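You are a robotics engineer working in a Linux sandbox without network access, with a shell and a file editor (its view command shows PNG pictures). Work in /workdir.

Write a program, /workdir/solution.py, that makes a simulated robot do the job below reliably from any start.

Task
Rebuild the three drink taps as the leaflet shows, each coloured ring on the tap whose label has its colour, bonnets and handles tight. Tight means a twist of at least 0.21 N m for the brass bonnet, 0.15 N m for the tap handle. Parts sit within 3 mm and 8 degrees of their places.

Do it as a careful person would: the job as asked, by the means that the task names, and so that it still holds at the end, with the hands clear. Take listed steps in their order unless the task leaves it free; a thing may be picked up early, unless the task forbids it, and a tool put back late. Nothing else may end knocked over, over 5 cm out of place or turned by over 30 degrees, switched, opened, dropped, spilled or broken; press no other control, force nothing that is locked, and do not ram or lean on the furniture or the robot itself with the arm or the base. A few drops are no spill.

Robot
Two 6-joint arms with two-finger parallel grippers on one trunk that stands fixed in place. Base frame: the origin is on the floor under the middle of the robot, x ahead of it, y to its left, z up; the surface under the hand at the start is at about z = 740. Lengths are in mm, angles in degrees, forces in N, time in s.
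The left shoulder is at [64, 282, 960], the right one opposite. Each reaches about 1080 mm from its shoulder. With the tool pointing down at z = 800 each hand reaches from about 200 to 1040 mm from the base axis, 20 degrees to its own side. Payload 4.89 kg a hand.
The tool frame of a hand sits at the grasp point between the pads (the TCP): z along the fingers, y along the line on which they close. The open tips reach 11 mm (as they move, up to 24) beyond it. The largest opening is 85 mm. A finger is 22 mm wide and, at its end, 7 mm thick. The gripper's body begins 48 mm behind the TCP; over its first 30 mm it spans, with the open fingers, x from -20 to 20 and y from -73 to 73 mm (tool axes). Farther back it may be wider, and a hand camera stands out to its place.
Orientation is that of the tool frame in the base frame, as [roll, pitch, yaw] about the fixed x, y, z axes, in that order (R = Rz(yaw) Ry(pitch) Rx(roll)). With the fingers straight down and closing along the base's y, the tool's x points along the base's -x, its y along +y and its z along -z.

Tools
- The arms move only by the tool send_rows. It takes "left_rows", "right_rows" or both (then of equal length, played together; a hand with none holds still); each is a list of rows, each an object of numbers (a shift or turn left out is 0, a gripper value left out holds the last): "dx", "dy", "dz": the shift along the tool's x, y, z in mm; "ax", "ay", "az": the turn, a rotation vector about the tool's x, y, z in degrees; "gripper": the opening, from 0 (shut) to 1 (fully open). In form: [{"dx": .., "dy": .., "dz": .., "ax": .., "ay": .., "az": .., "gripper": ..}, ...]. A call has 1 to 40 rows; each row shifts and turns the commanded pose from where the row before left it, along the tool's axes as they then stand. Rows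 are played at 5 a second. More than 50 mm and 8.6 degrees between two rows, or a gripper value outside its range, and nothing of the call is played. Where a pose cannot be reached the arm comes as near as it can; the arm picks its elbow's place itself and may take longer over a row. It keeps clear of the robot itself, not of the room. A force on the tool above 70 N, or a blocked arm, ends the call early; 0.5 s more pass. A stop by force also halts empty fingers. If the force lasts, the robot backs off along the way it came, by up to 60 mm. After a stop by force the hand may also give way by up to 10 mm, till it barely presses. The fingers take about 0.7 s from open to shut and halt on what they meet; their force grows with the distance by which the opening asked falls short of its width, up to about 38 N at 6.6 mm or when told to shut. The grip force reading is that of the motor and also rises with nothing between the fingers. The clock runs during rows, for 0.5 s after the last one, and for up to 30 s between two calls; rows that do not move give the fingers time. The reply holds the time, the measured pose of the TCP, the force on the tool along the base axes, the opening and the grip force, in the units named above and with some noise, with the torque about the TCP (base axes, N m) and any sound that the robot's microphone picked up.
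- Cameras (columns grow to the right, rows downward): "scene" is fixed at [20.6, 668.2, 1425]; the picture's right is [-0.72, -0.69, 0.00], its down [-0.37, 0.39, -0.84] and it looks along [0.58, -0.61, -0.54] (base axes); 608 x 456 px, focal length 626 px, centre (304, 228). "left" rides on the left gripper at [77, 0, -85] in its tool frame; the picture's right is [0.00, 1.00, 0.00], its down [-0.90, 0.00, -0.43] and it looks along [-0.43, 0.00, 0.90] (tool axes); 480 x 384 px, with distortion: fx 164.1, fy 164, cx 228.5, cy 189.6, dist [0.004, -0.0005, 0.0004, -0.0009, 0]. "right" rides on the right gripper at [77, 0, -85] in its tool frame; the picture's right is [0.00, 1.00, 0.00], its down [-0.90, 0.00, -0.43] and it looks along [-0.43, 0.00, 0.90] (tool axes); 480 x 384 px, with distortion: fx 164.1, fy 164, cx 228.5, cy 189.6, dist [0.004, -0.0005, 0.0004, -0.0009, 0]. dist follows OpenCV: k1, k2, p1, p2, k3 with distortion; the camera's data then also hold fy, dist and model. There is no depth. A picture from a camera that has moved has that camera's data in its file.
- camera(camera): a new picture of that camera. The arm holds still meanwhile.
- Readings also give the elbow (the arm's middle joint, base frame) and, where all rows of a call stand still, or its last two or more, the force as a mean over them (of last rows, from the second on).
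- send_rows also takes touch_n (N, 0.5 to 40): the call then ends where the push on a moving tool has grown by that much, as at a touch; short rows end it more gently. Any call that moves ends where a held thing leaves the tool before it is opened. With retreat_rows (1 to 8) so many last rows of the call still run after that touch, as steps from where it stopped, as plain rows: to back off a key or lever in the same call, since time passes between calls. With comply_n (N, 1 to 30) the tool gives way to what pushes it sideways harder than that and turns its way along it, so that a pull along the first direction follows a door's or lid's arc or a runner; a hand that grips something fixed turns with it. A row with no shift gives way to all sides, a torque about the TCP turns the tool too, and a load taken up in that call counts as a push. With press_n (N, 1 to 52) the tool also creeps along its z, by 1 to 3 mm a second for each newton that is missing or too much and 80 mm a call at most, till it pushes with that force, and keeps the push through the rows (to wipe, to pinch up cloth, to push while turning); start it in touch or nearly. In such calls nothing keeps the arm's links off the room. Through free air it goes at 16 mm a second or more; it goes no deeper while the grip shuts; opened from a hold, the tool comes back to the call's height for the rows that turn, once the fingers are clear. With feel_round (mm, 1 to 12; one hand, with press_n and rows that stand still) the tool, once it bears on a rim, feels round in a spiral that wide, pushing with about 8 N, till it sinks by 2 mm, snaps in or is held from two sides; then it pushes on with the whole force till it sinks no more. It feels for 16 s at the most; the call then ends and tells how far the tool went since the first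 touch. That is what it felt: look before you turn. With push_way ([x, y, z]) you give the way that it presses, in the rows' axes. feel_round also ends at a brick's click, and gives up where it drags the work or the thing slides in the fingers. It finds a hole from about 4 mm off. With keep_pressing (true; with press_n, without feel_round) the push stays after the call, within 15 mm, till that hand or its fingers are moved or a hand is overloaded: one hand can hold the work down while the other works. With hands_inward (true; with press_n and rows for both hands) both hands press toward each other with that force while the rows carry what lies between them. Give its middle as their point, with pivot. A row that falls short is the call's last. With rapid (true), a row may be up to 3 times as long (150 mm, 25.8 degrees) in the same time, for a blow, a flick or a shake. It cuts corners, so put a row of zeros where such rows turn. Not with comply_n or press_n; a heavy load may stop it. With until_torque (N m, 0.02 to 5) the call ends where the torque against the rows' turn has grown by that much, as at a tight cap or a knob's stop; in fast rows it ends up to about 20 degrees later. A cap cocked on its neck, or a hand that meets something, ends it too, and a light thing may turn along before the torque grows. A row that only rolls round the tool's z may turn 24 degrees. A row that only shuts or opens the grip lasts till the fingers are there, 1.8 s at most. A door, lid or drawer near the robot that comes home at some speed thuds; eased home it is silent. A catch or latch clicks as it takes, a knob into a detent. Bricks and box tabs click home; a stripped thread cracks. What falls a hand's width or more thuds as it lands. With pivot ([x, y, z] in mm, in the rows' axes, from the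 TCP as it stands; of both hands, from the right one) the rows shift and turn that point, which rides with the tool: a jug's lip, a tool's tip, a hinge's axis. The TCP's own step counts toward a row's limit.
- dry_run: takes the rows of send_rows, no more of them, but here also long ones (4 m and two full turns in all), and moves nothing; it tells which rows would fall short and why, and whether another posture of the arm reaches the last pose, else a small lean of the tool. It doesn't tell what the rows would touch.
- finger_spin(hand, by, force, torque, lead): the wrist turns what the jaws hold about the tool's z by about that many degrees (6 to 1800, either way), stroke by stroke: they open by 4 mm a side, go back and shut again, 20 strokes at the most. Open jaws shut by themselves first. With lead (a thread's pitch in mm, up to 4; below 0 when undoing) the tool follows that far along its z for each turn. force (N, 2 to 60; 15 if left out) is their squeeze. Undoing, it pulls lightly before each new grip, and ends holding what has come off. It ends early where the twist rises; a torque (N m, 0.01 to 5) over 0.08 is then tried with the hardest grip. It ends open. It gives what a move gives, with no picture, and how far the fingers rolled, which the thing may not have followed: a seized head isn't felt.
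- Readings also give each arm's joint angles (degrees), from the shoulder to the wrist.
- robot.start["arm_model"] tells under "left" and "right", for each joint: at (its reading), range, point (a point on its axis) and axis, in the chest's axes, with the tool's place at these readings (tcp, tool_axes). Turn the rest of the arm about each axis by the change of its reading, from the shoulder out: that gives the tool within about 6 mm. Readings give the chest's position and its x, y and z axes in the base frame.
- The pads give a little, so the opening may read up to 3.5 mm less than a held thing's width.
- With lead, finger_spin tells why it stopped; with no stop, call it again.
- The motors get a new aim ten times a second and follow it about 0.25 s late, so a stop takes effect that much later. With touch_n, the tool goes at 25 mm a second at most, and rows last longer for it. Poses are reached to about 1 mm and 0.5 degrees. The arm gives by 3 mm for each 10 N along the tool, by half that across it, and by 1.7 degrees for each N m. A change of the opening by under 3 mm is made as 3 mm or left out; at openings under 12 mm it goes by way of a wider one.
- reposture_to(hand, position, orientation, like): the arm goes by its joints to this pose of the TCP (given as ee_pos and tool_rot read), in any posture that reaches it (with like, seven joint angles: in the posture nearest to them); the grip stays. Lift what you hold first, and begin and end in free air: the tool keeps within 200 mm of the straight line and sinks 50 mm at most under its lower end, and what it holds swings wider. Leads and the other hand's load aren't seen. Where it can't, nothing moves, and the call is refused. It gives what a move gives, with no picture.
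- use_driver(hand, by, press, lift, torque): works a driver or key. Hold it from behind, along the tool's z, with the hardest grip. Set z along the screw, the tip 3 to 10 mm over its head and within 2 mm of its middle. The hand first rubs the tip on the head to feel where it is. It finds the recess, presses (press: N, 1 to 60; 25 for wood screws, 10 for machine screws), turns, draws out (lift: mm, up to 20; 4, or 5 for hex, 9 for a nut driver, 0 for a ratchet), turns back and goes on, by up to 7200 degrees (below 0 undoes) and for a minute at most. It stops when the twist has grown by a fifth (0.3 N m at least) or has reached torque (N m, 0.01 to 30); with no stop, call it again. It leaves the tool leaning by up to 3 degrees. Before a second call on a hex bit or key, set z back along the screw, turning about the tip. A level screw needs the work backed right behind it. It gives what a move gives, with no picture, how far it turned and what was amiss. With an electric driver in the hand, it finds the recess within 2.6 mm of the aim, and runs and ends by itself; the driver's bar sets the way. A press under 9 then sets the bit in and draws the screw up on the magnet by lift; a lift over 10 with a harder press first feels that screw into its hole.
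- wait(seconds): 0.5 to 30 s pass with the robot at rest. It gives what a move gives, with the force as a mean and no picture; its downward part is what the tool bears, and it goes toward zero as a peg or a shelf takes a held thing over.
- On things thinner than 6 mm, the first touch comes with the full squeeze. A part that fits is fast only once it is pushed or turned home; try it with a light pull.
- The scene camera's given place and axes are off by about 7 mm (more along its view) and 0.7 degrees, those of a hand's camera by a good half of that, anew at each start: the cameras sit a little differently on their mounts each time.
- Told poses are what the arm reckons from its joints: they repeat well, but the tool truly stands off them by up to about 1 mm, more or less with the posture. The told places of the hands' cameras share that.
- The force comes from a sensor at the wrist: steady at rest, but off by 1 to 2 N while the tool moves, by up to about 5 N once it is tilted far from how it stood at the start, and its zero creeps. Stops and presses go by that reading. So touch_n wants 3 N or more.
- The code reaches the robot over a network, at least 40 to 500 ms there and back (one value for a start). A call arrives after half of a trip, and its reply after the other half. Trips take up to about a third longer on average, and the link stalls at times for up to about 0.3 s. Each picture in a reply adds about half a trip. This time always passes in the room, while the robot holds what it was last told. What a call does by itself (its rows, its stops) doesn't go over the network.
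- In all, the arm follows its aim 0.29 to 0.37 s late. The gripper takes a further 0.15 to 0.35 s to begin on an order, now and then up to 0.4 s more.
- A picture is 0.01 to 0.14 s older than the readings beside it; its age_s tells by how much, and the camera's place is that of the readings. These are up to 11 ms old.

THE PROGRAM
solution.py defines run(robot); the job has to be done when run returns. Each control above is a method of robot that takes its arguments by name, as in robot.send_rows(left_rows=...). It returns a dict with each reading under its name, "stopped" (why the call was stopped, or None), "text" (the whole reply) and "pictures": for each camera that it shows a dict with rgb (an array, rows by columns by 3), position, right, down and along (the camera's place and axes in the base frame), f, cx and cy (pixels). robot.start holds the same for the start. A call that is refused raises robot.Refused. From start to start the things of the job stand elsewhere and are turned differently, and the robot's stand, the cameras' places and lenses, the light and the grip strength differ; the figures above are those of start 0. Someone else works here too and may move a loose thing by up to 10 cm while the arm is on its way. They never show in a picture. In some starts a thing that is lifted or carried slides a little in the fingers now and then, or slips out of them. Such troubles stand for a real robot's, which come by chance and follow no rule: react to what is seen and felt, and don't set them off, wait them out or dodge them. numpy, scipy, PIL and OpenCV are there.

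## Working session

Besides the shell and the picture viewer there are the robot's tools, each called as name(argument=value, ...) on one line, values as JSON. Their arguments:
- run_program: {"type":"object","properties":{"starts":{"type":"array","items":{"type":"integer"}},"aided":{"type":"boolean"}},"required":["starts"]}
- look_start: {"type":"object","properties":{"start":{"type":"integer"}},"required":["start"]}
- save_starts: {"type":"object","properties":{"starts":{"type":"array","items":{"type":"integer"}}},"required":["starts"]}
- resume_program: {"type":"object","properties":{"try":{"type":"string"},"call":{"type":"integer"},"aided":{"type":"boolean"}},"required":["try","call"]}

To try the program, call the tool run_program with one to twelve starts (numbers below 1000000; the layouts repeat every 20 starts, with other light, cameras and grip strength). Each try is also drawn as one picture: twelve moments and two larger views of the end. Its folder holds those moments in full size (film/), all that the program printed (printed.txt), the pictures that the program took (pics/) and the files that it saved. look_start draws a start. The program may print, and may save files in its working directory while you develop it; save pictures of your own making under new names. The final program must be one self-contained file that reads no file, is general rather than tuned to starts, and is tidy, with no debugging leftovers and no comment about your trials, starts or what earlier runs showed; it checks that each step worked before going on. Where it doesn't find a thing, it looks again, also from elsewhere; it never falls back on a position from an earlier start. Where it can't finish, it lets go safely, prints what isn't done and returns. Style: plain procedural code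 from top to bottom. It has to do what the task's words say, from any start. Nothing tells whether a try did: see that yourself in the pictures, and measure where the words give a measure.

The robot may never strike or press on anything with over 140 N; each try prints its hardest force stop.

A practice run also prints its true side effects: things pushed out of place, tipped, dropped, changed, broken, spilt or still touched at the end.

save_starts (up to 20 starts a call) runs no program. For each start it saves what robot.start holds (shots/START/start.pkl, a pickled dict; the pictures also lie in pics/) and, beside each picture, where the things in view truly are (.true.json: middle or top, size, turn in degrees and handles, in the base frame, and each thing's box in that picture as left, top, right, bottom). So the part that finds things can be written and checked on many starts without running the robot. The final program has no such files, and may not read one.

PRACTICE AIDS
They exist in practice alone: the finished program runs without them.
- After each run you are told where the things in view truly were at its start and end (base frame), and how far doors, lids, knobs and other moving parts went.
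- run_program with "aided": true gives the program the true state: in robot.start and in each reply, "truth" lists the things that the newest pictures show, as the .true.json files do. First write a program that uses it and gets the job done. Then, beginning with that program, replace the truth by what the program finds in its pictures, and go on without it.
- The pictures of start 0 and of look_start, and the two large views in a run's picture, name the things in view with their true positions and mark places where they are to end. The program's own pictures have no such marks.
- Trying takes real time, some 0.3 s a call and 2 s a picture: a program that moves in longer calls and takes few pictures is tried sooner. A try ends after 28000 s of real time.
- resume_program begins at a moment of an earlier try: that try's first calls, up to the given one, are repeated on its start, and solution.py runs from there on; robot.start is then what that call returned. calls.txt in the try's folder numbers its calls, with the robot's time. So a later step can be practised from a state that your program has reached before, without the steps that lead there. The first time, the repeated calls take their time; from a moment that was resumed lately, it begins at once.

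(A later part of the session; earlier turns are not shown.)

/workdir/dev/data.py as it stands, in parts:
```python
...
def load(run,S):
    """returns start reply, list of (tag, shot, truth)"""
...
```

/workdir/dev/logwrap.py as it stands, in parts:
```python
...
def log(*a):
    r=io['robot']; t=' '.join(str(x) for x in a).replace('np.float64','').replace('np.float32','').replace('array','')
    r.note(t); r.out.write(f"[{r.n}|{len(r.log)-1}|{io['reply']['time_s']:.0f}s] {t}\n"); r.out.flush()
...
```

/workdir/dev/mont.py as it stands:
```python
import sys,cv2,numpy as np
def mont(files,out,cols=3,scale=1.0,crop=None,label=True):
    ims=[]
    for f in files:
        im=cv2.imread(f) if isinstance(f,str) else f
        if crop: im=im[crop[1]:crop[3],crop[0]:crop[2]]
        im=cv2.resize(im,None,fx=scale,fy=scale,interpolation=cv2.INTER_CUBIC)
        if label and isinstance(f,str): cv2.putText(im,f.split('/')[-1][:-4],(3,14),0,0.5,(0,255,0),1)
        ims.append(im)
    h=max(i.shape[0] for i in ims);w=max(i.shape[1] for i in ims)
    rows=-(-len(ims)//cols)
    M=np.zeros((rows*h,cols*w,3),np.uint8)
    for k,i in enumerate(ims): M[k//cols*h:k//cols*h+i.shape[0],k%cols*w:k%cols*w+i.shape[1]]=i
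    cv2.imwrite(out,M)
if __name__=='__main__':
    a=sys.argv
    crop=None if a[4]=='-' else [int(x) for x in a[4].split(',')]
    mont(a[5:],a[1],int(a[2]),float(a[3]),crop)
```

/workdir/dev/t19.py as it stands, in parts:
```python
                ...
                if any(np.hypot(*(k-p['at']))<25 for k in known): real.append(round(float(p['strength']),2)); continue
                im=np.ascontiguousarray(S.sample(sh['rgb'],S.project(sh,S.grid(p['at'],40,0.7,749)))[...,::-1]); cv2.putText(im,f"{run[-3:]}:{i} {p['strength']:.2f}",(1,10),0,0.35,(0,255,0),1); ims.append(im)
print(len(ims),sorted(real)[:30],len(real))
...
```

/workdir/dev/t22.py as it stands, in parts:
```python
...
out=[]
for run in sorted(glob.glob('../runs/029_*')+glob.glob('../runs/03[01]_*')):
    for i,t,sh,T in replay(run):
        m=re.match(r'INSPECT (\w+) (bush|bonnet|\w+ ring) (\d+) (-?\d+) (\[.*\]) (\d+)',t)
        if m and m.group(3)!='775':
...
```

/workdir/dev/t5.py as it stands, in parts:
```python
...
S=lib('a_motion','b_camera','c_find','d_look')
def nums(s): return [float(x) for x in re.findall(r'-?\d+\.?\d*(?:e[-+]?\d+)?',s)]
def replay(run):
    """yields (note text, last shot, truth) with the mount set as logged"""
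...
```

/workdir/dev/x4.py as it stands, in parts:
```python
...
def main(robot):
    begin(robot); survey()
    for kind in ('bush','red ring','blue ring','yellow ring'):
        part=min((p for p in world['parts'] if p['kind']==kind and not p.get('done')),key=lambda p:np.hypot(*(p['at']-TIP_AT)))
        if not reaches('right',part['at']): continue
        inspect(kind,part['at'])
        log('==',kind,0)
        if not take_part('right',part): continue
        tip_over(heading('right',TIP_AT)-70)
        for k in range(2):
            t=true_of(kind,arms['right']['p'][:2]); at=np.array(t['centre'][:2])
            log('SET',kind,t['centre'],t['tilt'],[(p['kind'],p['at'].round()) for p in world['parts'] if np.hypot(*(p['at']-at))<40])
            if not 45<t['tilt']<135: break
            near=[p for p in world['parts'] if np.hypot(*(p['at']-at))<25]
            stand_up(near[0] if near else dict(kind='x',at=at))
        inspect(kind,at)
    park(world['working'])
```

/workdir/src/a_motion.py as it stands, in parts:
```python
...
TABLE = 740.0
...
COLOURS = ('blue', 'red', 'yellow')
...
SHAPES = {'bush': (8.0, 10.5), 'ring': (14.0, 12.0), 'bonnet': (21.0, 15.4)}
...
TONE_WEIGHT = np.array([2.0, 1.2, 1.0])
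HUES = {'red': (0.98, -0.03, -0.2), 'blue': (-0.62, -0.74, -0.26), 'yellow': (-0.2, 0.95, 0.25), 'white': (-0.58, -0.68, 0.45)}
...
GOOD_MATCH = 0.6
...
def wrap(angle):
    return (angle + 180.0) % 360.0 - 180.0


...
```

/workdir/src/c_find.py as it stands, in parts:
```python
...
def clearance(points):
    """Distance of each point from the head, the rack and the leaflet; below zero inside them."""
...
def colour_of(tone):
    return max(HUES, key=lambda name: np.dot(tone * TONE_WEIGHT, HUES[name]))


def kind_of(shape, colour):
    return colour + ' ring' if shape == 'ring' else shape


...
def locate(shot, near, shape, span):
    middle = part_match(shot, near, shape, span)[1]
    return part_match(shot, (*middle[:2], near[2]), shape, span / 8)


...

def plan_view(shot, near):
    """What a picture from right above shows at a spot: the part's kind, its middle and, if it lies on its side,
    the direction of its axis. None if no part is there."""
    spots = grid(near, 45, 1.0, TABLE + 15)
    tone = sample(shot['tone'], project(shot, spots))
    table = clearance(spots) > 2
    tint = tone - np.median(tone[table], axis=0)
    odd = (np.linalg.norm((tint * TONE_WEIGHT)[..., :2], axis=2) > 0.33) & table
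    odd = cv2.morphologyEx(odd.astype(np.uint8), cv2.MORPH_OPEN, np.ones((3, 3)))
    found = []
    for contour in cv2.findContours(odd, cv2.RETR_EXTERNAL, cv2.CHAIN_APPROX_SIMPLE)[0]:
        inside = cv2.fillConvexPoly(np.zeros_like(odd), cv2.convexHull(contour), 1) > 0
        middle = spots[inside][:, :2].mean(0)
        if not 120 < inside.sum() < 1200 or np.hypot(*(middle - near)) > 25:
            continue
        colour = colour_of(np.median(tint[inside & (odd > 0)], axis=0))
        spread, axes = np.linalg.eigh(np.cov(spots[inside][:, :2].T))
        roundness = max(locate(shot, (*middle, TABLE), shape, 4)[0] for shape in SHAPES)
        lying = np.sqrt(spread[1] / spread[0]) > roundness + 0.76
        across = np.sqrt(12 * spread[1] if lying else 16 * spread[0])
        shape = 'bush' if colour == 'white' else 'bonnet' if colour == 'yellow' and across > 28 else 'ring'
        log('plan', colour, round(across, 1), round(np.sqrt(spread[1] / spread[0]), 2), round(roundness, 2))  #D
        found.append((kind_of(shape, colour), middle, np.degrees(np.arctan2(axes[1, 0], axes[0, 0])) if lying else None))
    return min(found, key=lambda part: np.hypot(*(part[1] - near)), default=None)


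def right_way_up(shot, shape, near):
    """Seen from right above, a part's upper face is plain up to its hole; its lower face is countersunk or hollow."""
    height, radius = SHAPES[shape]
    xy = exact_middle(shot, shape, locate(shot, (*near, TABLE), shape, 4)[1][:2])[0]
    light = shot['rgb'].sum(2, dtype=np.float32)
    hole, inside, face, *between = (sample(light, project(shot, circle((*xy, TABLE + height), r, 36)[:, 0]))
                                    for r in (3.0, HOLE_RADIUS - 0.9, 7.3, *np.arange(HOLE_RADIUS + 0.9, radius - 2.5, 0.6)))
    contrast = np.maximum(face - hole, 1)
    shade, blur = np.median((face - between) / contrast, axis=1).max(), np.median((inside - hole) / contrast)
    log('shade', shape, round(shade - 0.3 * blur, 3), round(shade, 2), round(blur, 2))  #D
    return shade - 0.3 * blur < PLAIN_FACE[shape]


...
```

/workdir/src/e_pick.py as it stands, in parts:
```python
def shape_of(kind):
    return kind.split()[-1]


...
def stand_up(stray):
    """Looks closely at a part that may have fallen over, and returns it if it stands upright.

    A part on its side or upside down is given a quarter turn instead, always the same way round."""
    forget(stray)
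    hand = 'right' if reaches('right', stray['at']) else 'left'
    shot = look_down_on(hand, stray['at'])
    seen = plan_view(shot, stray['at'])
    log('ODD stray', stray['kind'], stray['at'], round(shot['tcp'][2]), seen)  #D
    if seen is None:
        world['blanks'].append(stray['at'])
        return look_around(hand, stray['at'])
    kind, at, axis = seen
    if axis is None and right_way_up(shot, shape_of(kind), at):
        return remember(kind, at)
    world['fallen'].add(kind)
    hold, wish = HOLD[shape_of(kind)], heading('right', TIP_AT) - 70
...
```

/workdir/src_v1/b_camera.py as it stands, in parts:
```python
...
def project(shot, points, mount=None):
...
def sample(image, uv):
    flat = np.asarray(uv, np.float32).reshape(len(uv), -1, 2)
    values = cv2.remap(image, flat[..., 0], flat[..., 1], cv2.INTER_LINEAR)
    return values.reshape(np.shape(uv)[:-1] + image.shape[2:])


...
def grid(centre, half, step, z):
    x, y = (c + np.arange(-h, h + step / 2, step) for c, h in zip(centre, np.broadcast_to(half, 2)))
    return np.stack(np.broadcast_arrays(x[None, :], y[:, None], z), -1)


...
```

View /workdir/runs/033_start223/film.png

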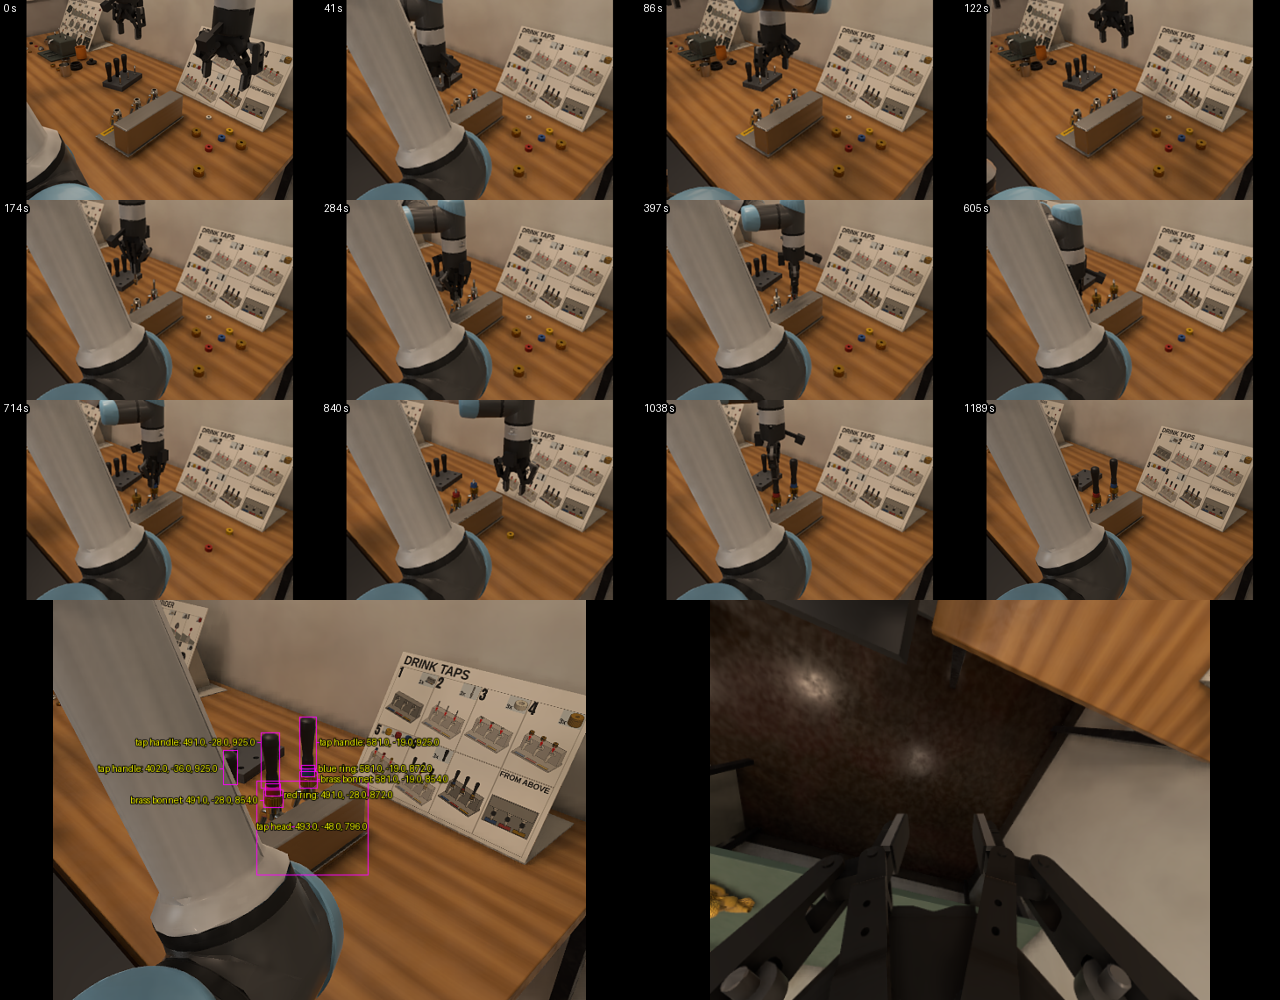

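```bash
cd /workdir; sed -n '/== lever 0/,/== bush 0/p' runs/033_start222/log.txt | cut -c1-200; echo; awk -F'[|]' '$2>=395 && $2<=460' runs/033_start216/log.txt | cut -c1-200; echo; awk -F'[|]' '$2>=215 && $2<=240' runs/033_start216/log.txt | cut -c1-200; cat dev/pic.py
```

```text
[77|82|99s] == lever 0
[81|87|108s] rack [690.14 325.18 237.46] 0.61
[84|91|112s] rack near [ 1.29 -0.38  0.14] 0.8
[91|99|122s] head 0 0.83 [0.34 0.18]
[93|102|126s] lowered [0.29 0.57 6.  ] [-0.5, 0.1, 1.2] stopped in row 10 (left hand): the force
[94|104|130s] felt 3 [0.49 0.67 0.6 ] [-0.5, 0.1, 0.3] stopped in row 5 (left hand): it sank and bears again, or is
[96|107|132s] == lever 1
[99|111|136s] rack [690.03 324.99 237.51] 0.56
[102|115|139s] rack near [0.88 0.47 0.07] 0.82
[109|123|149s] head 1 0.81 [ 0.23 -0.06]
[111|126|153s] lowered [0.53 0.01 6.3 ] [-0.3, 0.0, 0.7] stopped in row 9 (left hand): the force 
[112|128|160s] felt 3 [ 0.63 -0.49  0.4 ] [-1.0, -0.2, 1.3] stopped in row 5 (left hand): it sank and bears again, or is
[114|131|162s] == lever 2
[117|135|166s] rack [689.93 325.11 237.49] 0.59
[120|139|169s] rack near [-1.28  1.95 -0.  ] 0.82
[127|147|180s] head 2 0.76 [-0.25  0.44]
[129|150|184s] lowered [ 0.36 -0.36  6.9 ] [-0.3, 0.1, 1.0] stopped in row 9 (left hand): the force 
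[130|152|191s] felt 3 [-1.84 -2.06  6.3 ] [-0.1, -0.2, 0.3] stopped in row 5 (left hand): it sank and bears again, or is
[132|155|194s] lowered [ 0.16 -0.46  6.3 ] [-0.5, -0.2, 0.4] stopped in row 4 (left hand): the force 
[133|157|211s] felt 4 [-0.54 -0.06  4.6 ] [-1.6, -0.5, 5.5] 
[135|160|213s] lowered [0.06 0.14 7.6 ] [-0.8, -0.9, -0.8] stopped in row 3 (left hand): the force 
[136|162|231s] felt 6 [-1.14 -1.86  3.6 ] [-2.5, 1.9, 6.4] 
[137|164|232s] lowered [-0.94 -1.66  3.6 ] [0.3, 0.8, 0.5] stopped in row 3 (left hand): the force 
[138|166|233s] ODD put back
[144|173|244s] lowered [0.79 0.44 7.6 ] [-0.6, -0.1, -0.1] stopped in row 14 (left hand): the force
[145|175|262s] felt 3 [0.09 2.34 1.3 ] [-1.3, -3.3, 5.7] 
[147|178|265s] == lever 2
[150|182|268s] rack [690.08 324.72 237.71] 0.58
[153|186|271s] rack near [-1.84  1.64  0.02] 0.82
[160|194|283s] head 2 0.79 [ 0.66 -0.24]
[162|197|287s] lowered [0.36 0.24 6.5 ] [-0.6, -0.5, 0.2] stopped in row 9 (left hand): the force 
[163|199|293s] felt 3 [ 1.16 -3.86  5.3 ] [-1.2, -0.8, 0.9] stopped in row 5 (left hand): it sank and bears again, or is
[165|202|296s] lowered [ 0.56 -0.36  9.6 ] [-0.4, -0.2, 0.4] stopped in row 3 (left hand): the force 
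[166|204|302s] felt 4 [ 0.56 -2.76 -0.6 ] [-0.5, -0.2, 0.5] stopped in row 5 (left hand): it sank and bears again, or is
[168|207|304s] == bush 0

[306|400|528s] plan yellow 33.6 1.01 0.92
[306|401|528s] ODD stray bonnet [ 727.5  -237.75] 775 ('bonnet', ([ 728.52, -237.67]), None)
[306|402|528s] shade bonnet 0.015 0.01 -0.0
[306|403|528s] room 40.8
[310|408|534s] take right bonnet [ 728.52 -237.67] [0.45 0.02] -16 0.93 0.94 yellow
[312|411|537s] down 0.2999999999999545
[313|413|540s] glide 60 0
[322|423|554s] ODD stray bonnet [ 560. -215.] 775 None
[330|432|565s] ODD stray bonnet [ 559.75 -214.5 ] 776 None
[338|441|577s] plan yellow 33.5 1.0 0.75
[338|442|577s] ODD stray bonnet [ 559.75 -214.75] 776 ('bonnet', ([ 560.13, -214.91]), None)
[338|443|577s] shade bonnet 0.044 0.04 -0.01
[338|444|577s] room 83.2
[343|450|589s] take left bonnet [ 560.13 -214.91] [-0.34  0.  ] -12 0.93 0.88 yellow
[345|453|592s] down -0.2999999999999545
[346|455|593s] glide 27 104

[177|217|261s] == bush 2
[177|218|261s] room 13.5
[182|224|273s] take right bush [838.25 -17.25] [0.74 0.7 ] -91 0.95 0.94 blue
[184|227|276s] down 0.8999999999999773
[185|229|278s] ODD width bush 0.0
[191|236|286s] room 5.3
# pic.py out cols scale crop run:idx ...   (nearest camera entry at or before idx)
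from data import *
def get(run,idx):
    d=glob.glob(f'/workdir/runs/{run}*')[0] if '_' in run else sorted(glob.glob(f'/workdir/runs/*_start{run}'))[-1]
    log=pickle.load(open(d+'/log.pkl','rb'))
    while log[idx][0]!='camera': idx-=1
    r=unpack(log[idx][2]); im=np.ascontiguousarray(list(r['pictures'].values())[0]['rgb'][...,::-1])
    return im,r,idx
if __name__=='__main__':
    a=sys.argv; ims=[]; crop=None if a[4]=='-' else [int(x) for x in a[4].split(',')]
    for s in a[5:]:
        run,idx=s.split(':'); im,r,i=get(run,int(idx))
        if crop: im=im[crop[1]:crop[3],crop[0]:crop[2]]
        im=cv2.resize(im,None,fx=float(a[3]),fy=float(a[3]),interpolation=cv2.INTER_CUBIC); cv2.putText(im,f'{run}:{i}',(3,14),0,0.5,(0,255,0),1); ims.append(im)
    mont(ims,'/workdir/v/'+a[1],int(a[2]))
```

```bash
cd /workdir; awk -F'[|]' '$2>=215 && $2<=275' runs/033_start216/log.txt | cut -c1-200; cd dev; python pic.py a.png 3 1.2 - 216:224 216:423 216:432 216:441 222:147 222:194
python - <<'E'
from data import *
for run,name in (('033_start216','bush'),('033_start222','lever')):
    log=pickle.load(open(f'/workdir/runs/{run}/log.pkl','rb'))
    for i,(n,kw,r) in enumerate(log):
        if n=='camera' and ((run[-1]=='6' and 215<i<245) or (run[-1]=='2' and 80<i<215)):
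            print(run,i,[(t['centre'],t['yaw'],t['tilt']) for t in r['truth'] if name in t['name']])
E
```

```text
[177|217|261s] == bush 2
[177|218|261s] room 13.5
[182|224|273s] take right bush [838.25 -17.25] [0.74 0.7 ] -91 0.95 0.94 blue
[184|227|276s] down 0.8999999999999773
[185|229|278s] ODD width bush 0.0
[191|236|286s] room 5.3
[196|242|298s] take left bush [827.    76.25] [-0.27 -0.05] 145 0.96 0.83 blue
[198|245|301s] down -0.39999999999997726
[199|247|302s] glide 1 222
[205|254|310s] head 2 0.99 [ 0.13 -0.19]
[205|255|310s] in hand 0.37 0.38 [0.98 0.65]
[207|258|316s] lowered [-0.06  0.5  -0.8 ] [0.1, 0.5, -0.4] stopped in row 17 (left hand): the force
[209|261|318s] == bonnet 0
[209|262|318s] room 35.2
[213|267|322s] take left bonnet [541.5 -12.5] [ 0.75 -0.28] -15 0.94 0.94 yellow
[215|270|325s] down -0.2999999999999545
[216|272|327s] glide 10 169
[217|274|328s] travel stopped stopped in row 2 (left hand): the held thing left the tool; the commanded pose is now the measured one [542.3 -12.3 796.6]
[217|275|328s] LOST bonnet [542.3 -12.3 796.6] 0.0
033_start216 223 [([665.0, 38.0, 856.0], 98.0, 1), ([839.0, -16.0, 744.0], 84.0, 0), ([687.0, 126.0, 856.0], 144.0, 1)]
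033_start216 233 [([665.0, 38.0, 856.0], 98.0, 1), ([827.0, 77.0, 744.0], 82.0, 0), ([687.0, 126.0, 856.0], 144.0, 1)]
033_start216 235 [([665.0, 38.0, 856.0], 98.0, 1), ([827.0, 77.0, 744.0], 82.0, 0), ([687.0, 126.0, 856.0], 144.0, 1)]
033_start216 241 [([665.0, 38.0, 856.0], 98.0, 1), ([827.0, 77.0, 744.0], 82.0, 0), ([687.0, 126.0, 856.0], 144.0, 1)]
033_start222 86 [([622.0, 332.0, 777.0], -122.0, 0), ([673.0, 300.0, 777.0], -122.0, 0), ([724.0, 268.0, 777.0], -122.0, 0)]
033_start222 90 [([622.0, 332.0, 777.0], -122.0, 0), ([673.0, 300.0, 777.0], -122.0, 0), ([724.0, 268.0, 777.0], -122.0, 0)]
033_start222 98 [([599.0, 64.0, 890.0], -71.0, 0), ([673.0, 300.0, 777.0], -122.0, 0), ([724.0, 268.0, 777.0], -122.0, 0)]
033_start222 110 [([596.0, 63.0, 861.0], -72.0, 2), ([673.0, 300.0, 777.0], -122.0, 0), ([724.0, 268.0, 777.0], -122.0, 0)]
033_start222 114 [([596.0, 63.0, 861.0], -72.0, 2), ([673.0, 300.0, 777.0], -122.0, 0), ([724.0, 268.0, 777.0], -122.0, 0)]
033_start222 122 [([596.0, 63.0, 861.0], -72.0, 2), ([616.0, -25.0, 890.0], -67.0, 0), ([724.0, 268.0, 777.0], -122.0, 0)]
033_start222 134 [([596.0, 63.0, 861.0], -72.0, 2), ([615.0, -25.0, 861.0], -73.0, 2), ([724.0, 268.0, 777.0], -122.0, 0)]
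033_start222 138 [([596.0, 63.0, 861.0], -72.0, 2), ([615.0, -25.0, 861.0], -73.0, 2), ([724.0, 268.0, 777.0], -122.0, 0)]
033_start222 146 [([596.0, 63.0, 861.0], -72.0, 2), ([615.0, -25.0, 861.0], -73.0, 2), ([635.0, -112.0, 884.0], -77.0, 0)]
033_start222 181 [([596.0, 63.0, 861.0], -72.0, 2), ([615.0, -25.0, 861.0], -73.0, 2), ([724.0, 269.0, 777.0], -110.0, 4)]
033_start222 185 [([596.0, 63.0, 861.0], -72.0, 2), ([615.0, -25.0, 861.0], -73.0, 2), ([724.0, 269.0, 777.0], -110.0, 4)]
033_start222 193 [([596.0, 63.0, 861.0], -72.0, 2), ([615.0, -25.0, 861.0], -73.0, 2), ([636.0, -112.0, 889.0], -66.0, 3)]
033_start222 212 [([596.0, 63.0, 861.0], -72.0, 2), ([615.0, -25.0, 861.0], -73.0, 2), ([634.0, -113.0, 861.0], -72.0, 2)]
```

View /workdir/v/a.png

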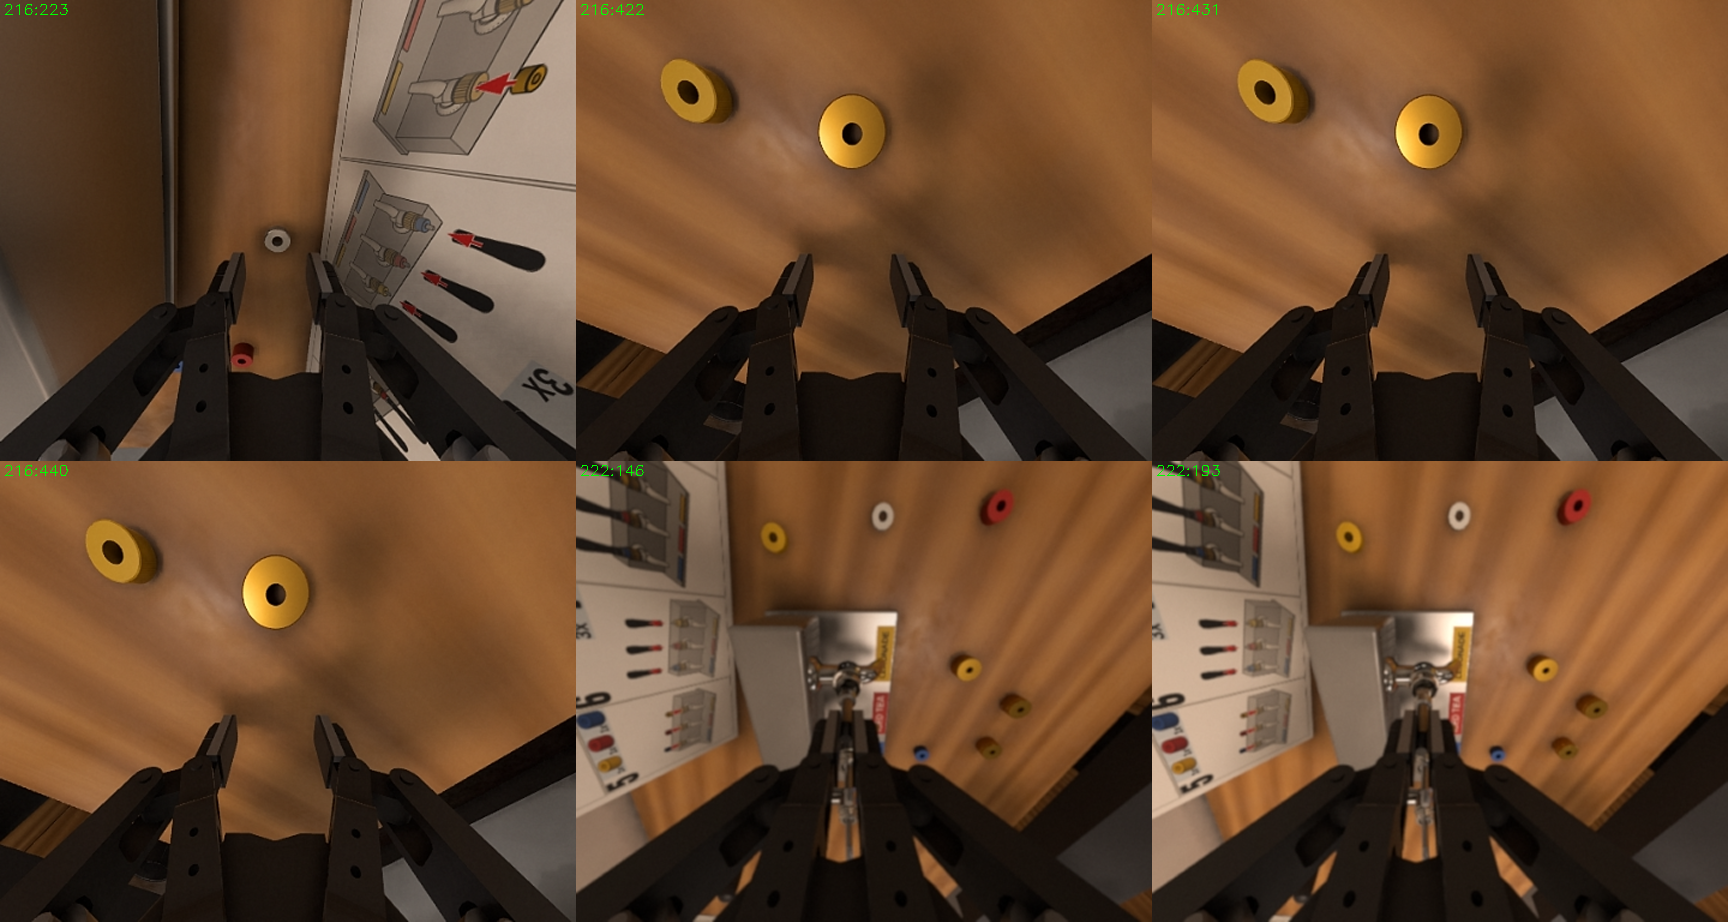

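```bash
cd /workdir/dev; cat > t23.py <<'E'
from t5 import *
S.log=lambda *a: None
tiles=[]
for run in sorted(glob.glob('../runs/028_*')+glob.glob('../runs/03[013]_*')):
    for i,t,sh,T in replay(run):
        if t.startswith('ODD stray') and t.endswith('None') and not t.endswith('None)'):
            near=np.array(nums(t.split('[')[1].split(']')[0]))
            spots=S.grid(near,45,1.0,755); uv=S.project(sh,spots); tone=S.sample(sh['tone'],uv); table=S.clearance(spots)>2
            tint=tone-np.median(tone[table],axis=0); n=np.linalg.norm((tint*S.TONE_WEIGHT)[...,:2],axis=2)*table
            im=S.sample(sh['rgb'],uv)[...,::-1]
            row=[im]+[np.dstack([(n>th)*255]*3).astype(np.uint8) for th in (0.33,0.42,0.5)]
            im=cv2.resize(np.vstack(row),None,fx=1.6,fy=1.6); cv2.putText(im,f'{run[-3:]}:{i}',(3,14),0,0.45,(0,255,0),1); tiles.append(im)
print(len(tiles)); mont(tiles,'/workdir/v/a.png',12)
E
python t23.py
```

```text
9
```

View /workdir/v/a.png

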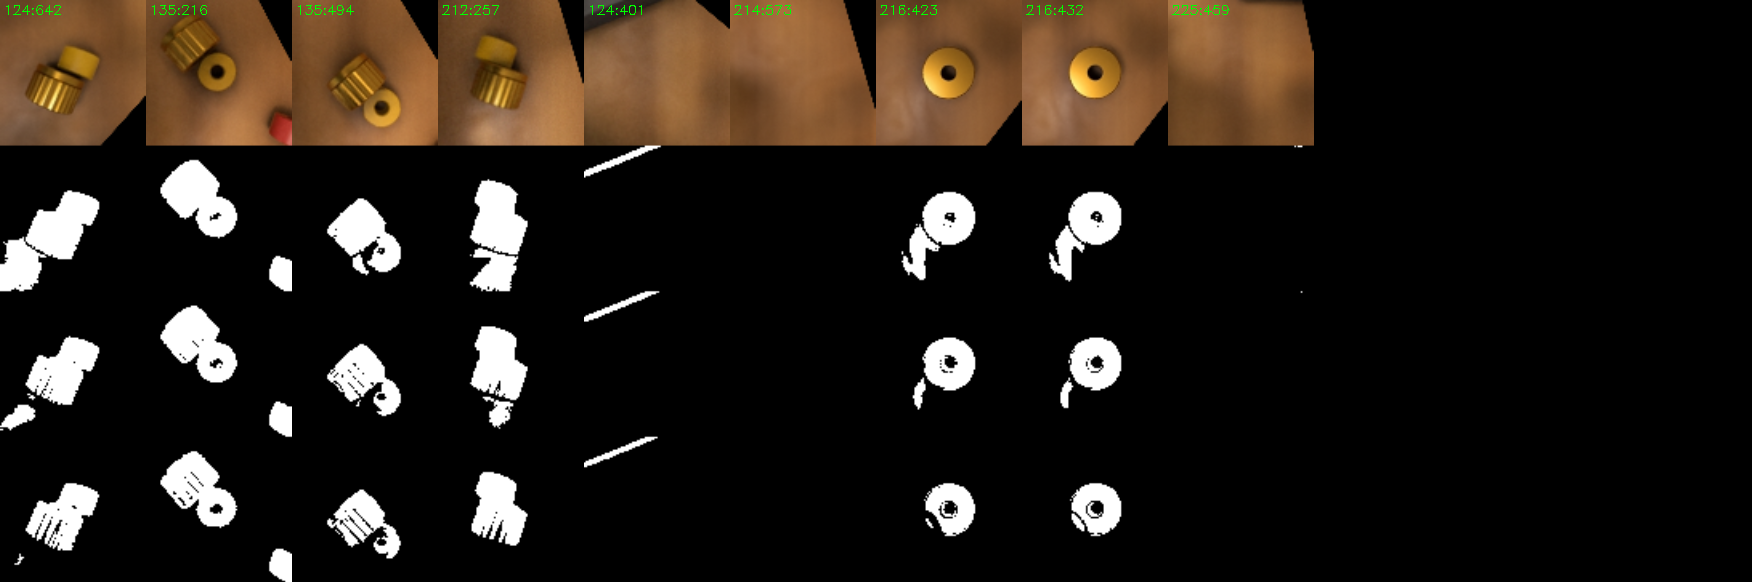

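```bash
cd /workdir/dev; cat > t24.py <<'E'
from t5 import *
S.log=lambda *a: None
tiles=[]; st={}
for run in sorted(glob.glob('../runs/029_*')+glob.glob('../runs/028_*')+glob.glob('../runs/03[013]_*')):
    for i,t,sh,T in replay(run):
        m=re.match(r'INSPECT (\w+) (bush|bonnet|\w+ ring) (\d+) (-?\d+) (\[.*\]) (\d+)',t)
        if m: near=np.array(eval(m.group(5))[:2]); kind=m.group(2)
        elif t.startswith('ODD stray') and "('" in t: near=np.array(nums(t.split("',")[1])[:2]); kind=t.split("'")[1]
        else: continue
        if kind not in('bush','blue ring'): continue
        spots=S.grid(near,45,1.0,755); uv=S.project(sh,spots); tone=S.sample(sh['tone'],uv); table=S.clearance(spots)>2
        tint=tone-np.median(tone[table],axis=0); n=np.linalg.norm((tint*S.TONE_WEIGHT)[...,:2],axis=2)*table
        r=np.linalg.norm(spots[...,:2]-near,axis=2)
        inner=n[(r<9)&(n>0.33)]
        st.setdefault(kind,[]).append((np.percentile(inner,10) if len(inner) else 0,np.median(inner) if len(inner) else 0,len(inner)))
        if kind=='bush':
            c=np.s_[20:71,20:71]
            row=[S.sample(sh['rgb'],uv)[...,::-1][c]]+[np.dstack([(n>th)*255]*3).astype(np.uint8)[c] for th in (0.33,0.5)]
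            tiles.append((np.median(inner) if len(inner) else 0,cv2.resize(np.vstack(row),None,fx=1.2,fy=1.2)))
for k,v in st.items(): v=np.array(v); print(k,len(v),np.round(np.percentile(v,[0,5,50],axis=0),2).tolist())
tiles.sort(key=lambda t:t[0]); mont([t[1] for t in tiles[:72]],'/workdir/v/a.png',24)
E
python t24.py
```

```text
bush 91 [[0.4, 0.79, 156.0], [0.42, 0.81, 159.5], [0.65, 0.86, 223.0]]
blue ring 40 [[0.0, 0.0, 0.0], [0.0, 0.0, 0.0], [0.51, 1.72, 239.5]]
```

View /workdir/v/a.png

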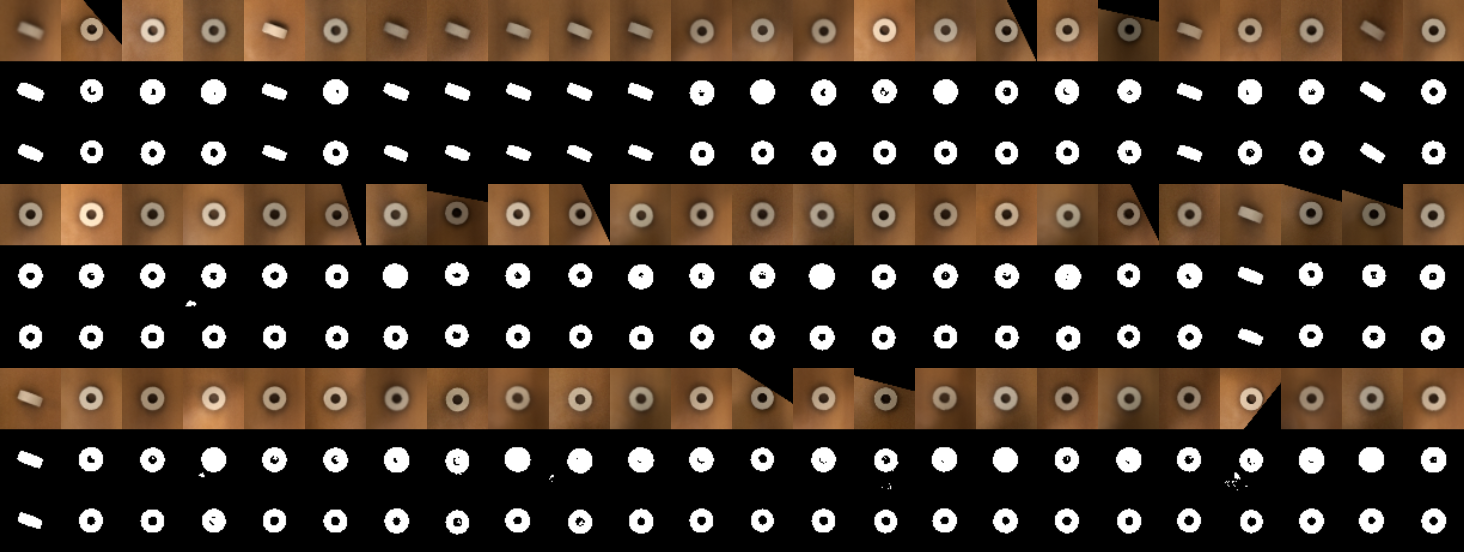

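```bash
cd /workdir; cp src/c_find.py /tmp/c_find_old.py; python - <<'E'
def sub(p,a,b):
    s=open(p).read(); assert s.count(a)==1,(p,a,s.count(a)); open(p,'w').write(s.replace(a,b))
p='src/c_find.py'; s=open(p).read()
old=s[s.index("def plan_view"):s.index("def right_way_up")]
new='''def blobs(tint, within):
    """The outlines of the bluish or white, the red and the yellow patches; glare is faintly bluish."""
    colouring = (tint * TONE_WEIGHT)[..., :2]
    hue = np.argmax(colouring @ np.array([HUES[colour][:2] for colour in COLOURS]).T, axis=2)
    for index, faintest in enumerate((0.5, 0.33, 0.33)):
        mask = within & (hue == index) & (np.linalg.norm(colouring, axis=2) > faintest)
        mask = cv2.morphologyEx(mask.astype(np.uint8), cv2.MORPH_OPEN, np.ones((3, 3)))
        for contour in cv2.findContours(mask, cv2.RETR_EXTERNAL, cv2.CHAIN_APPROX_SIMPLE)[0]:
            inside = cv2.fillConvexPoly(np.zeros_like(mask), cv2.convexHull(contour), 1) > 0
            yield inside, colour_of(np.median(tint[inside & (mask > 0)], axis=0))


def plan_view(shot, near):
    """What a picture from right above shows at a spot: the part's kind, its middle and, if it lies on its side,
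    the direction of its axis. None if no part is there."""
    spots = grid(near, 45, 1.0, TABLE + 15)
    tone = sample(shot['tone'], project(shot, spots))
    table = clearance(spots) > 2
    found = []
    for inside, colour in blobs(tone - np.median(tone[table], axis=0), table):
        middle = spots[inside][:, :2].mean(0)
        if not 110 < inside.sum() < 1200 or np.hypot(*(middle - near)) > 25:
            continue
        spread, axes = np.linalg.eigh(np.cov(spots[inside][:, :2].T))
        roundness = max(locate(shot, (*middle, TABLE), shape, 4)[0] for shape in SHAPES)
        lying = np.sqrt(spread[1] / spread[0]) > roundness + 0.76
        across = np.sqrt(12 * spread[1] if lying else 16 * spread[0])
        shape = 'bush' if colour == 'white' else 'bonnet' if colour == 'yellow' and across > 28 else 'ring'
        log('plan', colour, round(across, 1), round(np.sqrt(spread[1] / spread[0]), 2), round(roundness, 2), inside.sum())  #D
        found.append((kind_of(shape, colour), middle, np.degrees(np.arctan2(axes[1, 0], axes[0, 0])) if lying else None))
    return min(found, key=lambda part: np.hypot(*(part[1] - near)), default=None)


'''
open(p,'w').write(s.replace(old,new))
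open('/tmp/old_plan.py','w').write(old.replace('def plan_view','def old_plan'))
E
cd dev; cat > t25.py <<'E'
from t5 import *
got=[]
S.log=lambda *a: got.append(a)
exec(open('/tmp/old_plan.py').read(),S.__dict__)
n=0; st={}
for run in sorted(glob.glob('../runs/029_*')+glob.glob('../runs/028_*')+glob.glob('../runs/03[013]_*')):
    for i,t,sh,T in replay(run):
        m=re.match(r'INSPECT (\w+) (bush|bonnet|\w+ ring) (\d+) (-?\d+) (\[.*\]) (\d+)',t)
        if m: near=np.array(eval(m.group(5))[:2])
        elif t.startswith('ODD stray'): near=np.array(nums(t.split('[')[1].split(']')[0]))
        else: continue
        a=S.old_plan(sh,near); got.clear(); b=S.plan_view(sh,near); n+=1
        if b is not None and len(got)==1: st.setdefault((b[0],b[2] is not None),[]).append([got[0][2],got[0][3]-got[0][4],got[0][5]])
        same=(a is None and b is None) or (a is not None and b is not None and a[0]==b[0] and np.hypot(*(a[1]-b[1]))<1.0 and (a[2] is None)==(b[2] is None) and (a[2] is None or abs(S.wrap(2*(a[2]-b[2])))<8))
        if not same: print(run[-12:],i,a,b,got)
print(n)
np.set_printoptions(precision=2)
for k in sorted(st): v=np.array(st[k],float); print(k,len(v),v.min(0),v.max(0))
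E
python t25.py 2>&1 | sed 's/np.float64//g; s/array//g; s/np.int64//g' | cut -c1-260
```

```text
029_start124 175 ('red ring', ([ 429.6, -109. ]), None) ('red ring', ([ 430.7, -109.4]), None) [('plan', 'red', (24.5), (1.01), (0.83), (477))]
029_start124 178 ('red ring', ([ 429.3, -108.4]), None) ('red ring', ([ 431.1, -109.2]), None) [('plan', 'red', (24.6), (1.03), (0.82), (488))]
030_start135 371 ('bonnet', ([411.7,  17.2]), None) ('bonnet', ([412.5,  15.8]), None) [('plan', 'yellow', (29.5), (1.2), (0.64), (810))]
030_start213 458 ('bonnet', ([ 777. , -181.3]), None) ('bonnet', ([ 778.6, -182.1]), None) [('plan', 'yellow', (29.3), (1.15), (0.66), (765))]
031_start135 480 ('bonnet', ([411.5,  17.2]), None) ('bonnet', ([412.4,  15.2]), None) [('plan', 'white', (17.2), (2.38), (0.01), (129)), ('plan', 'yellow', (28.1), (1.24), (0.61), (756))]
033_start215 301 ('bonnet', ([ 572.6, -117.1]), None) ('bonnet', ([ 574., -118.]), None) [('plan', 'white', (15.8), (2.32), (-0.04), (111)), ('plan', 'yellow', (29.5), (1.17), (0.65), (783))]
033_start216 423 None ('bonnet', ([ 560.6, -215.4]), None) [('plan', 'yellow', (31.7), (1.07), (0.76), (844))]
033_start216 432 None ('bonnet', ([ 560.6, -215.2]), None) [('plan', 'yellow', (31.9), (1.07), (0.76), (845))]
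299
('blue ring', False) 23 [ 21.7    0.03 424.  ] [ 25.6    0.28 523.  ]
('blue ring', True) 2 [ 24.4    1.23 415.  ] [  41.5     1.55 1076.  ]
('bonnet', False) 29 [ 29.3   0.1 765. ] [ 33.8    0.56 916.  ]
('bonnet', True) 5 [ 31.4    0.91 798.  ] [ 32.2    1.13 835.  ]
('bush', False) 80 [ 19.2    0.02 294.  ] [ 21.1    0.08 353.  ]
('bush', True) 11 [ 19.     1.96 181.  ] [ 19.9    2.25 201.  ]
('red ring', False) 51 [ 22.2    0.08 429.  ] [ 25.6    0.33 514.  ]
('red ring', True) 10 [ 23.5    1.08 393.  ] [ 24.5    1.25 445.  ]
('yellow ring', False) 39 [ 19.8    0.06 387.  ] [ 27.3    0.58 591.  ]
('yellow ring', True) 9 [ 23.5   1.1 404. ] [ 24.8    1.21 459.  ]
```

```bash
cd /workdir; cp /tmp/c_find_old.py src/c_find.py; python - <<'E'
def sub(p,a,b):
    s=open(p).read(); assert s.count(a)==1,(p,a,s.count(a)); open(p,'w').write(s.replace(a,b))
sub('src/c_find.py','''    odd = (np.linalg.norm((tint * TONE_WEIGHT)[..., :2], axis=2) > 0.33) & table
''','''    glare = (tint[..., :2] < 0).all(2)
    odd = (np.linalg.norm((tint * TONE_WEIGHT)[..., :2], axis=2) > np.where(glare, 0.5, 0.33)) & table
''')
sub('src/c_find.py',"round(roundness, 2))  #D","round(roundness, 2), inside.sum())  #D")
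sub('src/e_pick.py','''    log('ODD stray', stray['kind']''','''    if seen is None and stray['kind'] != 'stray' and locate(shot, (*stray['at'], TABLE), shape_of(stray['kind']), 6)[0] > GOOD_MATCH:
        seen = stray['kind'], stray['at'], None
    log('ODD stray', stray['kind']''')
E
cd dev; sed -i "s/if not same:/if b and b[0]=='blue ring' and b[2] is not None: print('blue',run[-12:],i,t[:60])\n        if not same:/" t25.py; python t25.py 2>&1 | sed 's/np.float64//g; s/array//g; s/np.int64//g' | cut -c1-260
```

```text
029_start124 175 ('red ring', ([ 429.6, -109. ]), None) ('red ring', ([ 430.7, -109.4]), None) [('plan', 'red', (24.5), (1.01), (0.83), (477))]
029_start124 178 ('red ring', ([ 429.3, -108.4]), None) ('red ring', ([ 431.1, -109.2]), None) [('plan', 'red', (24.6), (1.03), (0.82), (488))]
blue 029_start135 301 ODD stray blue stray [ 562.5 -197.5] ('blue ring', ([ 561.62
blue 029_start135 347 INSPECT left blue ring 775 -20 [484.0, -242.0, 747.0] 180
033_start216 423 None ('bonnet', ([ 560.2, -215.2]), None) [('plan', 'yellow', (33.0), (1.02), (0.76), (871))]
033_start216 432 None ('bonnet', ([ 560.1, -214.8]), None) [('plan', 'yellow', (33.5), (1.01), (0.76), (883))]
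299
('blue ring', False) 23 [ 21.7    0.03 424.  ] [ 25.6    0.28 523.  ]
('blue ring', True) 2 [ 24.4    1.23 415.  ] [  41.5     1.55 1076.  ]
('bonnet', False) 31 [ 32.6   0.1 863. ] [ 33.8    0.42 916.  ]
('bonnet', True) 5 [ 31.4    0.91 798.  ] [ 32.2    1.13 835.  ]
('bush', False) 80 [ 19.2    0.02 294.  ] [ 21.1    0.08 353.  ]
('bush', True) 11 [ 19.     1.96 181.  ] [ 19.9    2.25 201.  ]
('red ring', False) 51 [ 22.2    0.08 429.  ] [ 25.6    0.33 516.  ]
('red ring', True) 10 [ 23.5    1.08 393.  ] [ 24.5    1.25 445.  ]
('yellow ring', False) 39 [ 19.8    0.06 387.  ] [ 27.3    0.58 591.  ]
('yellow ring', True) 9 [ 23.5   1.1 404. ] [ 24.8    1.21 459.  ]
```

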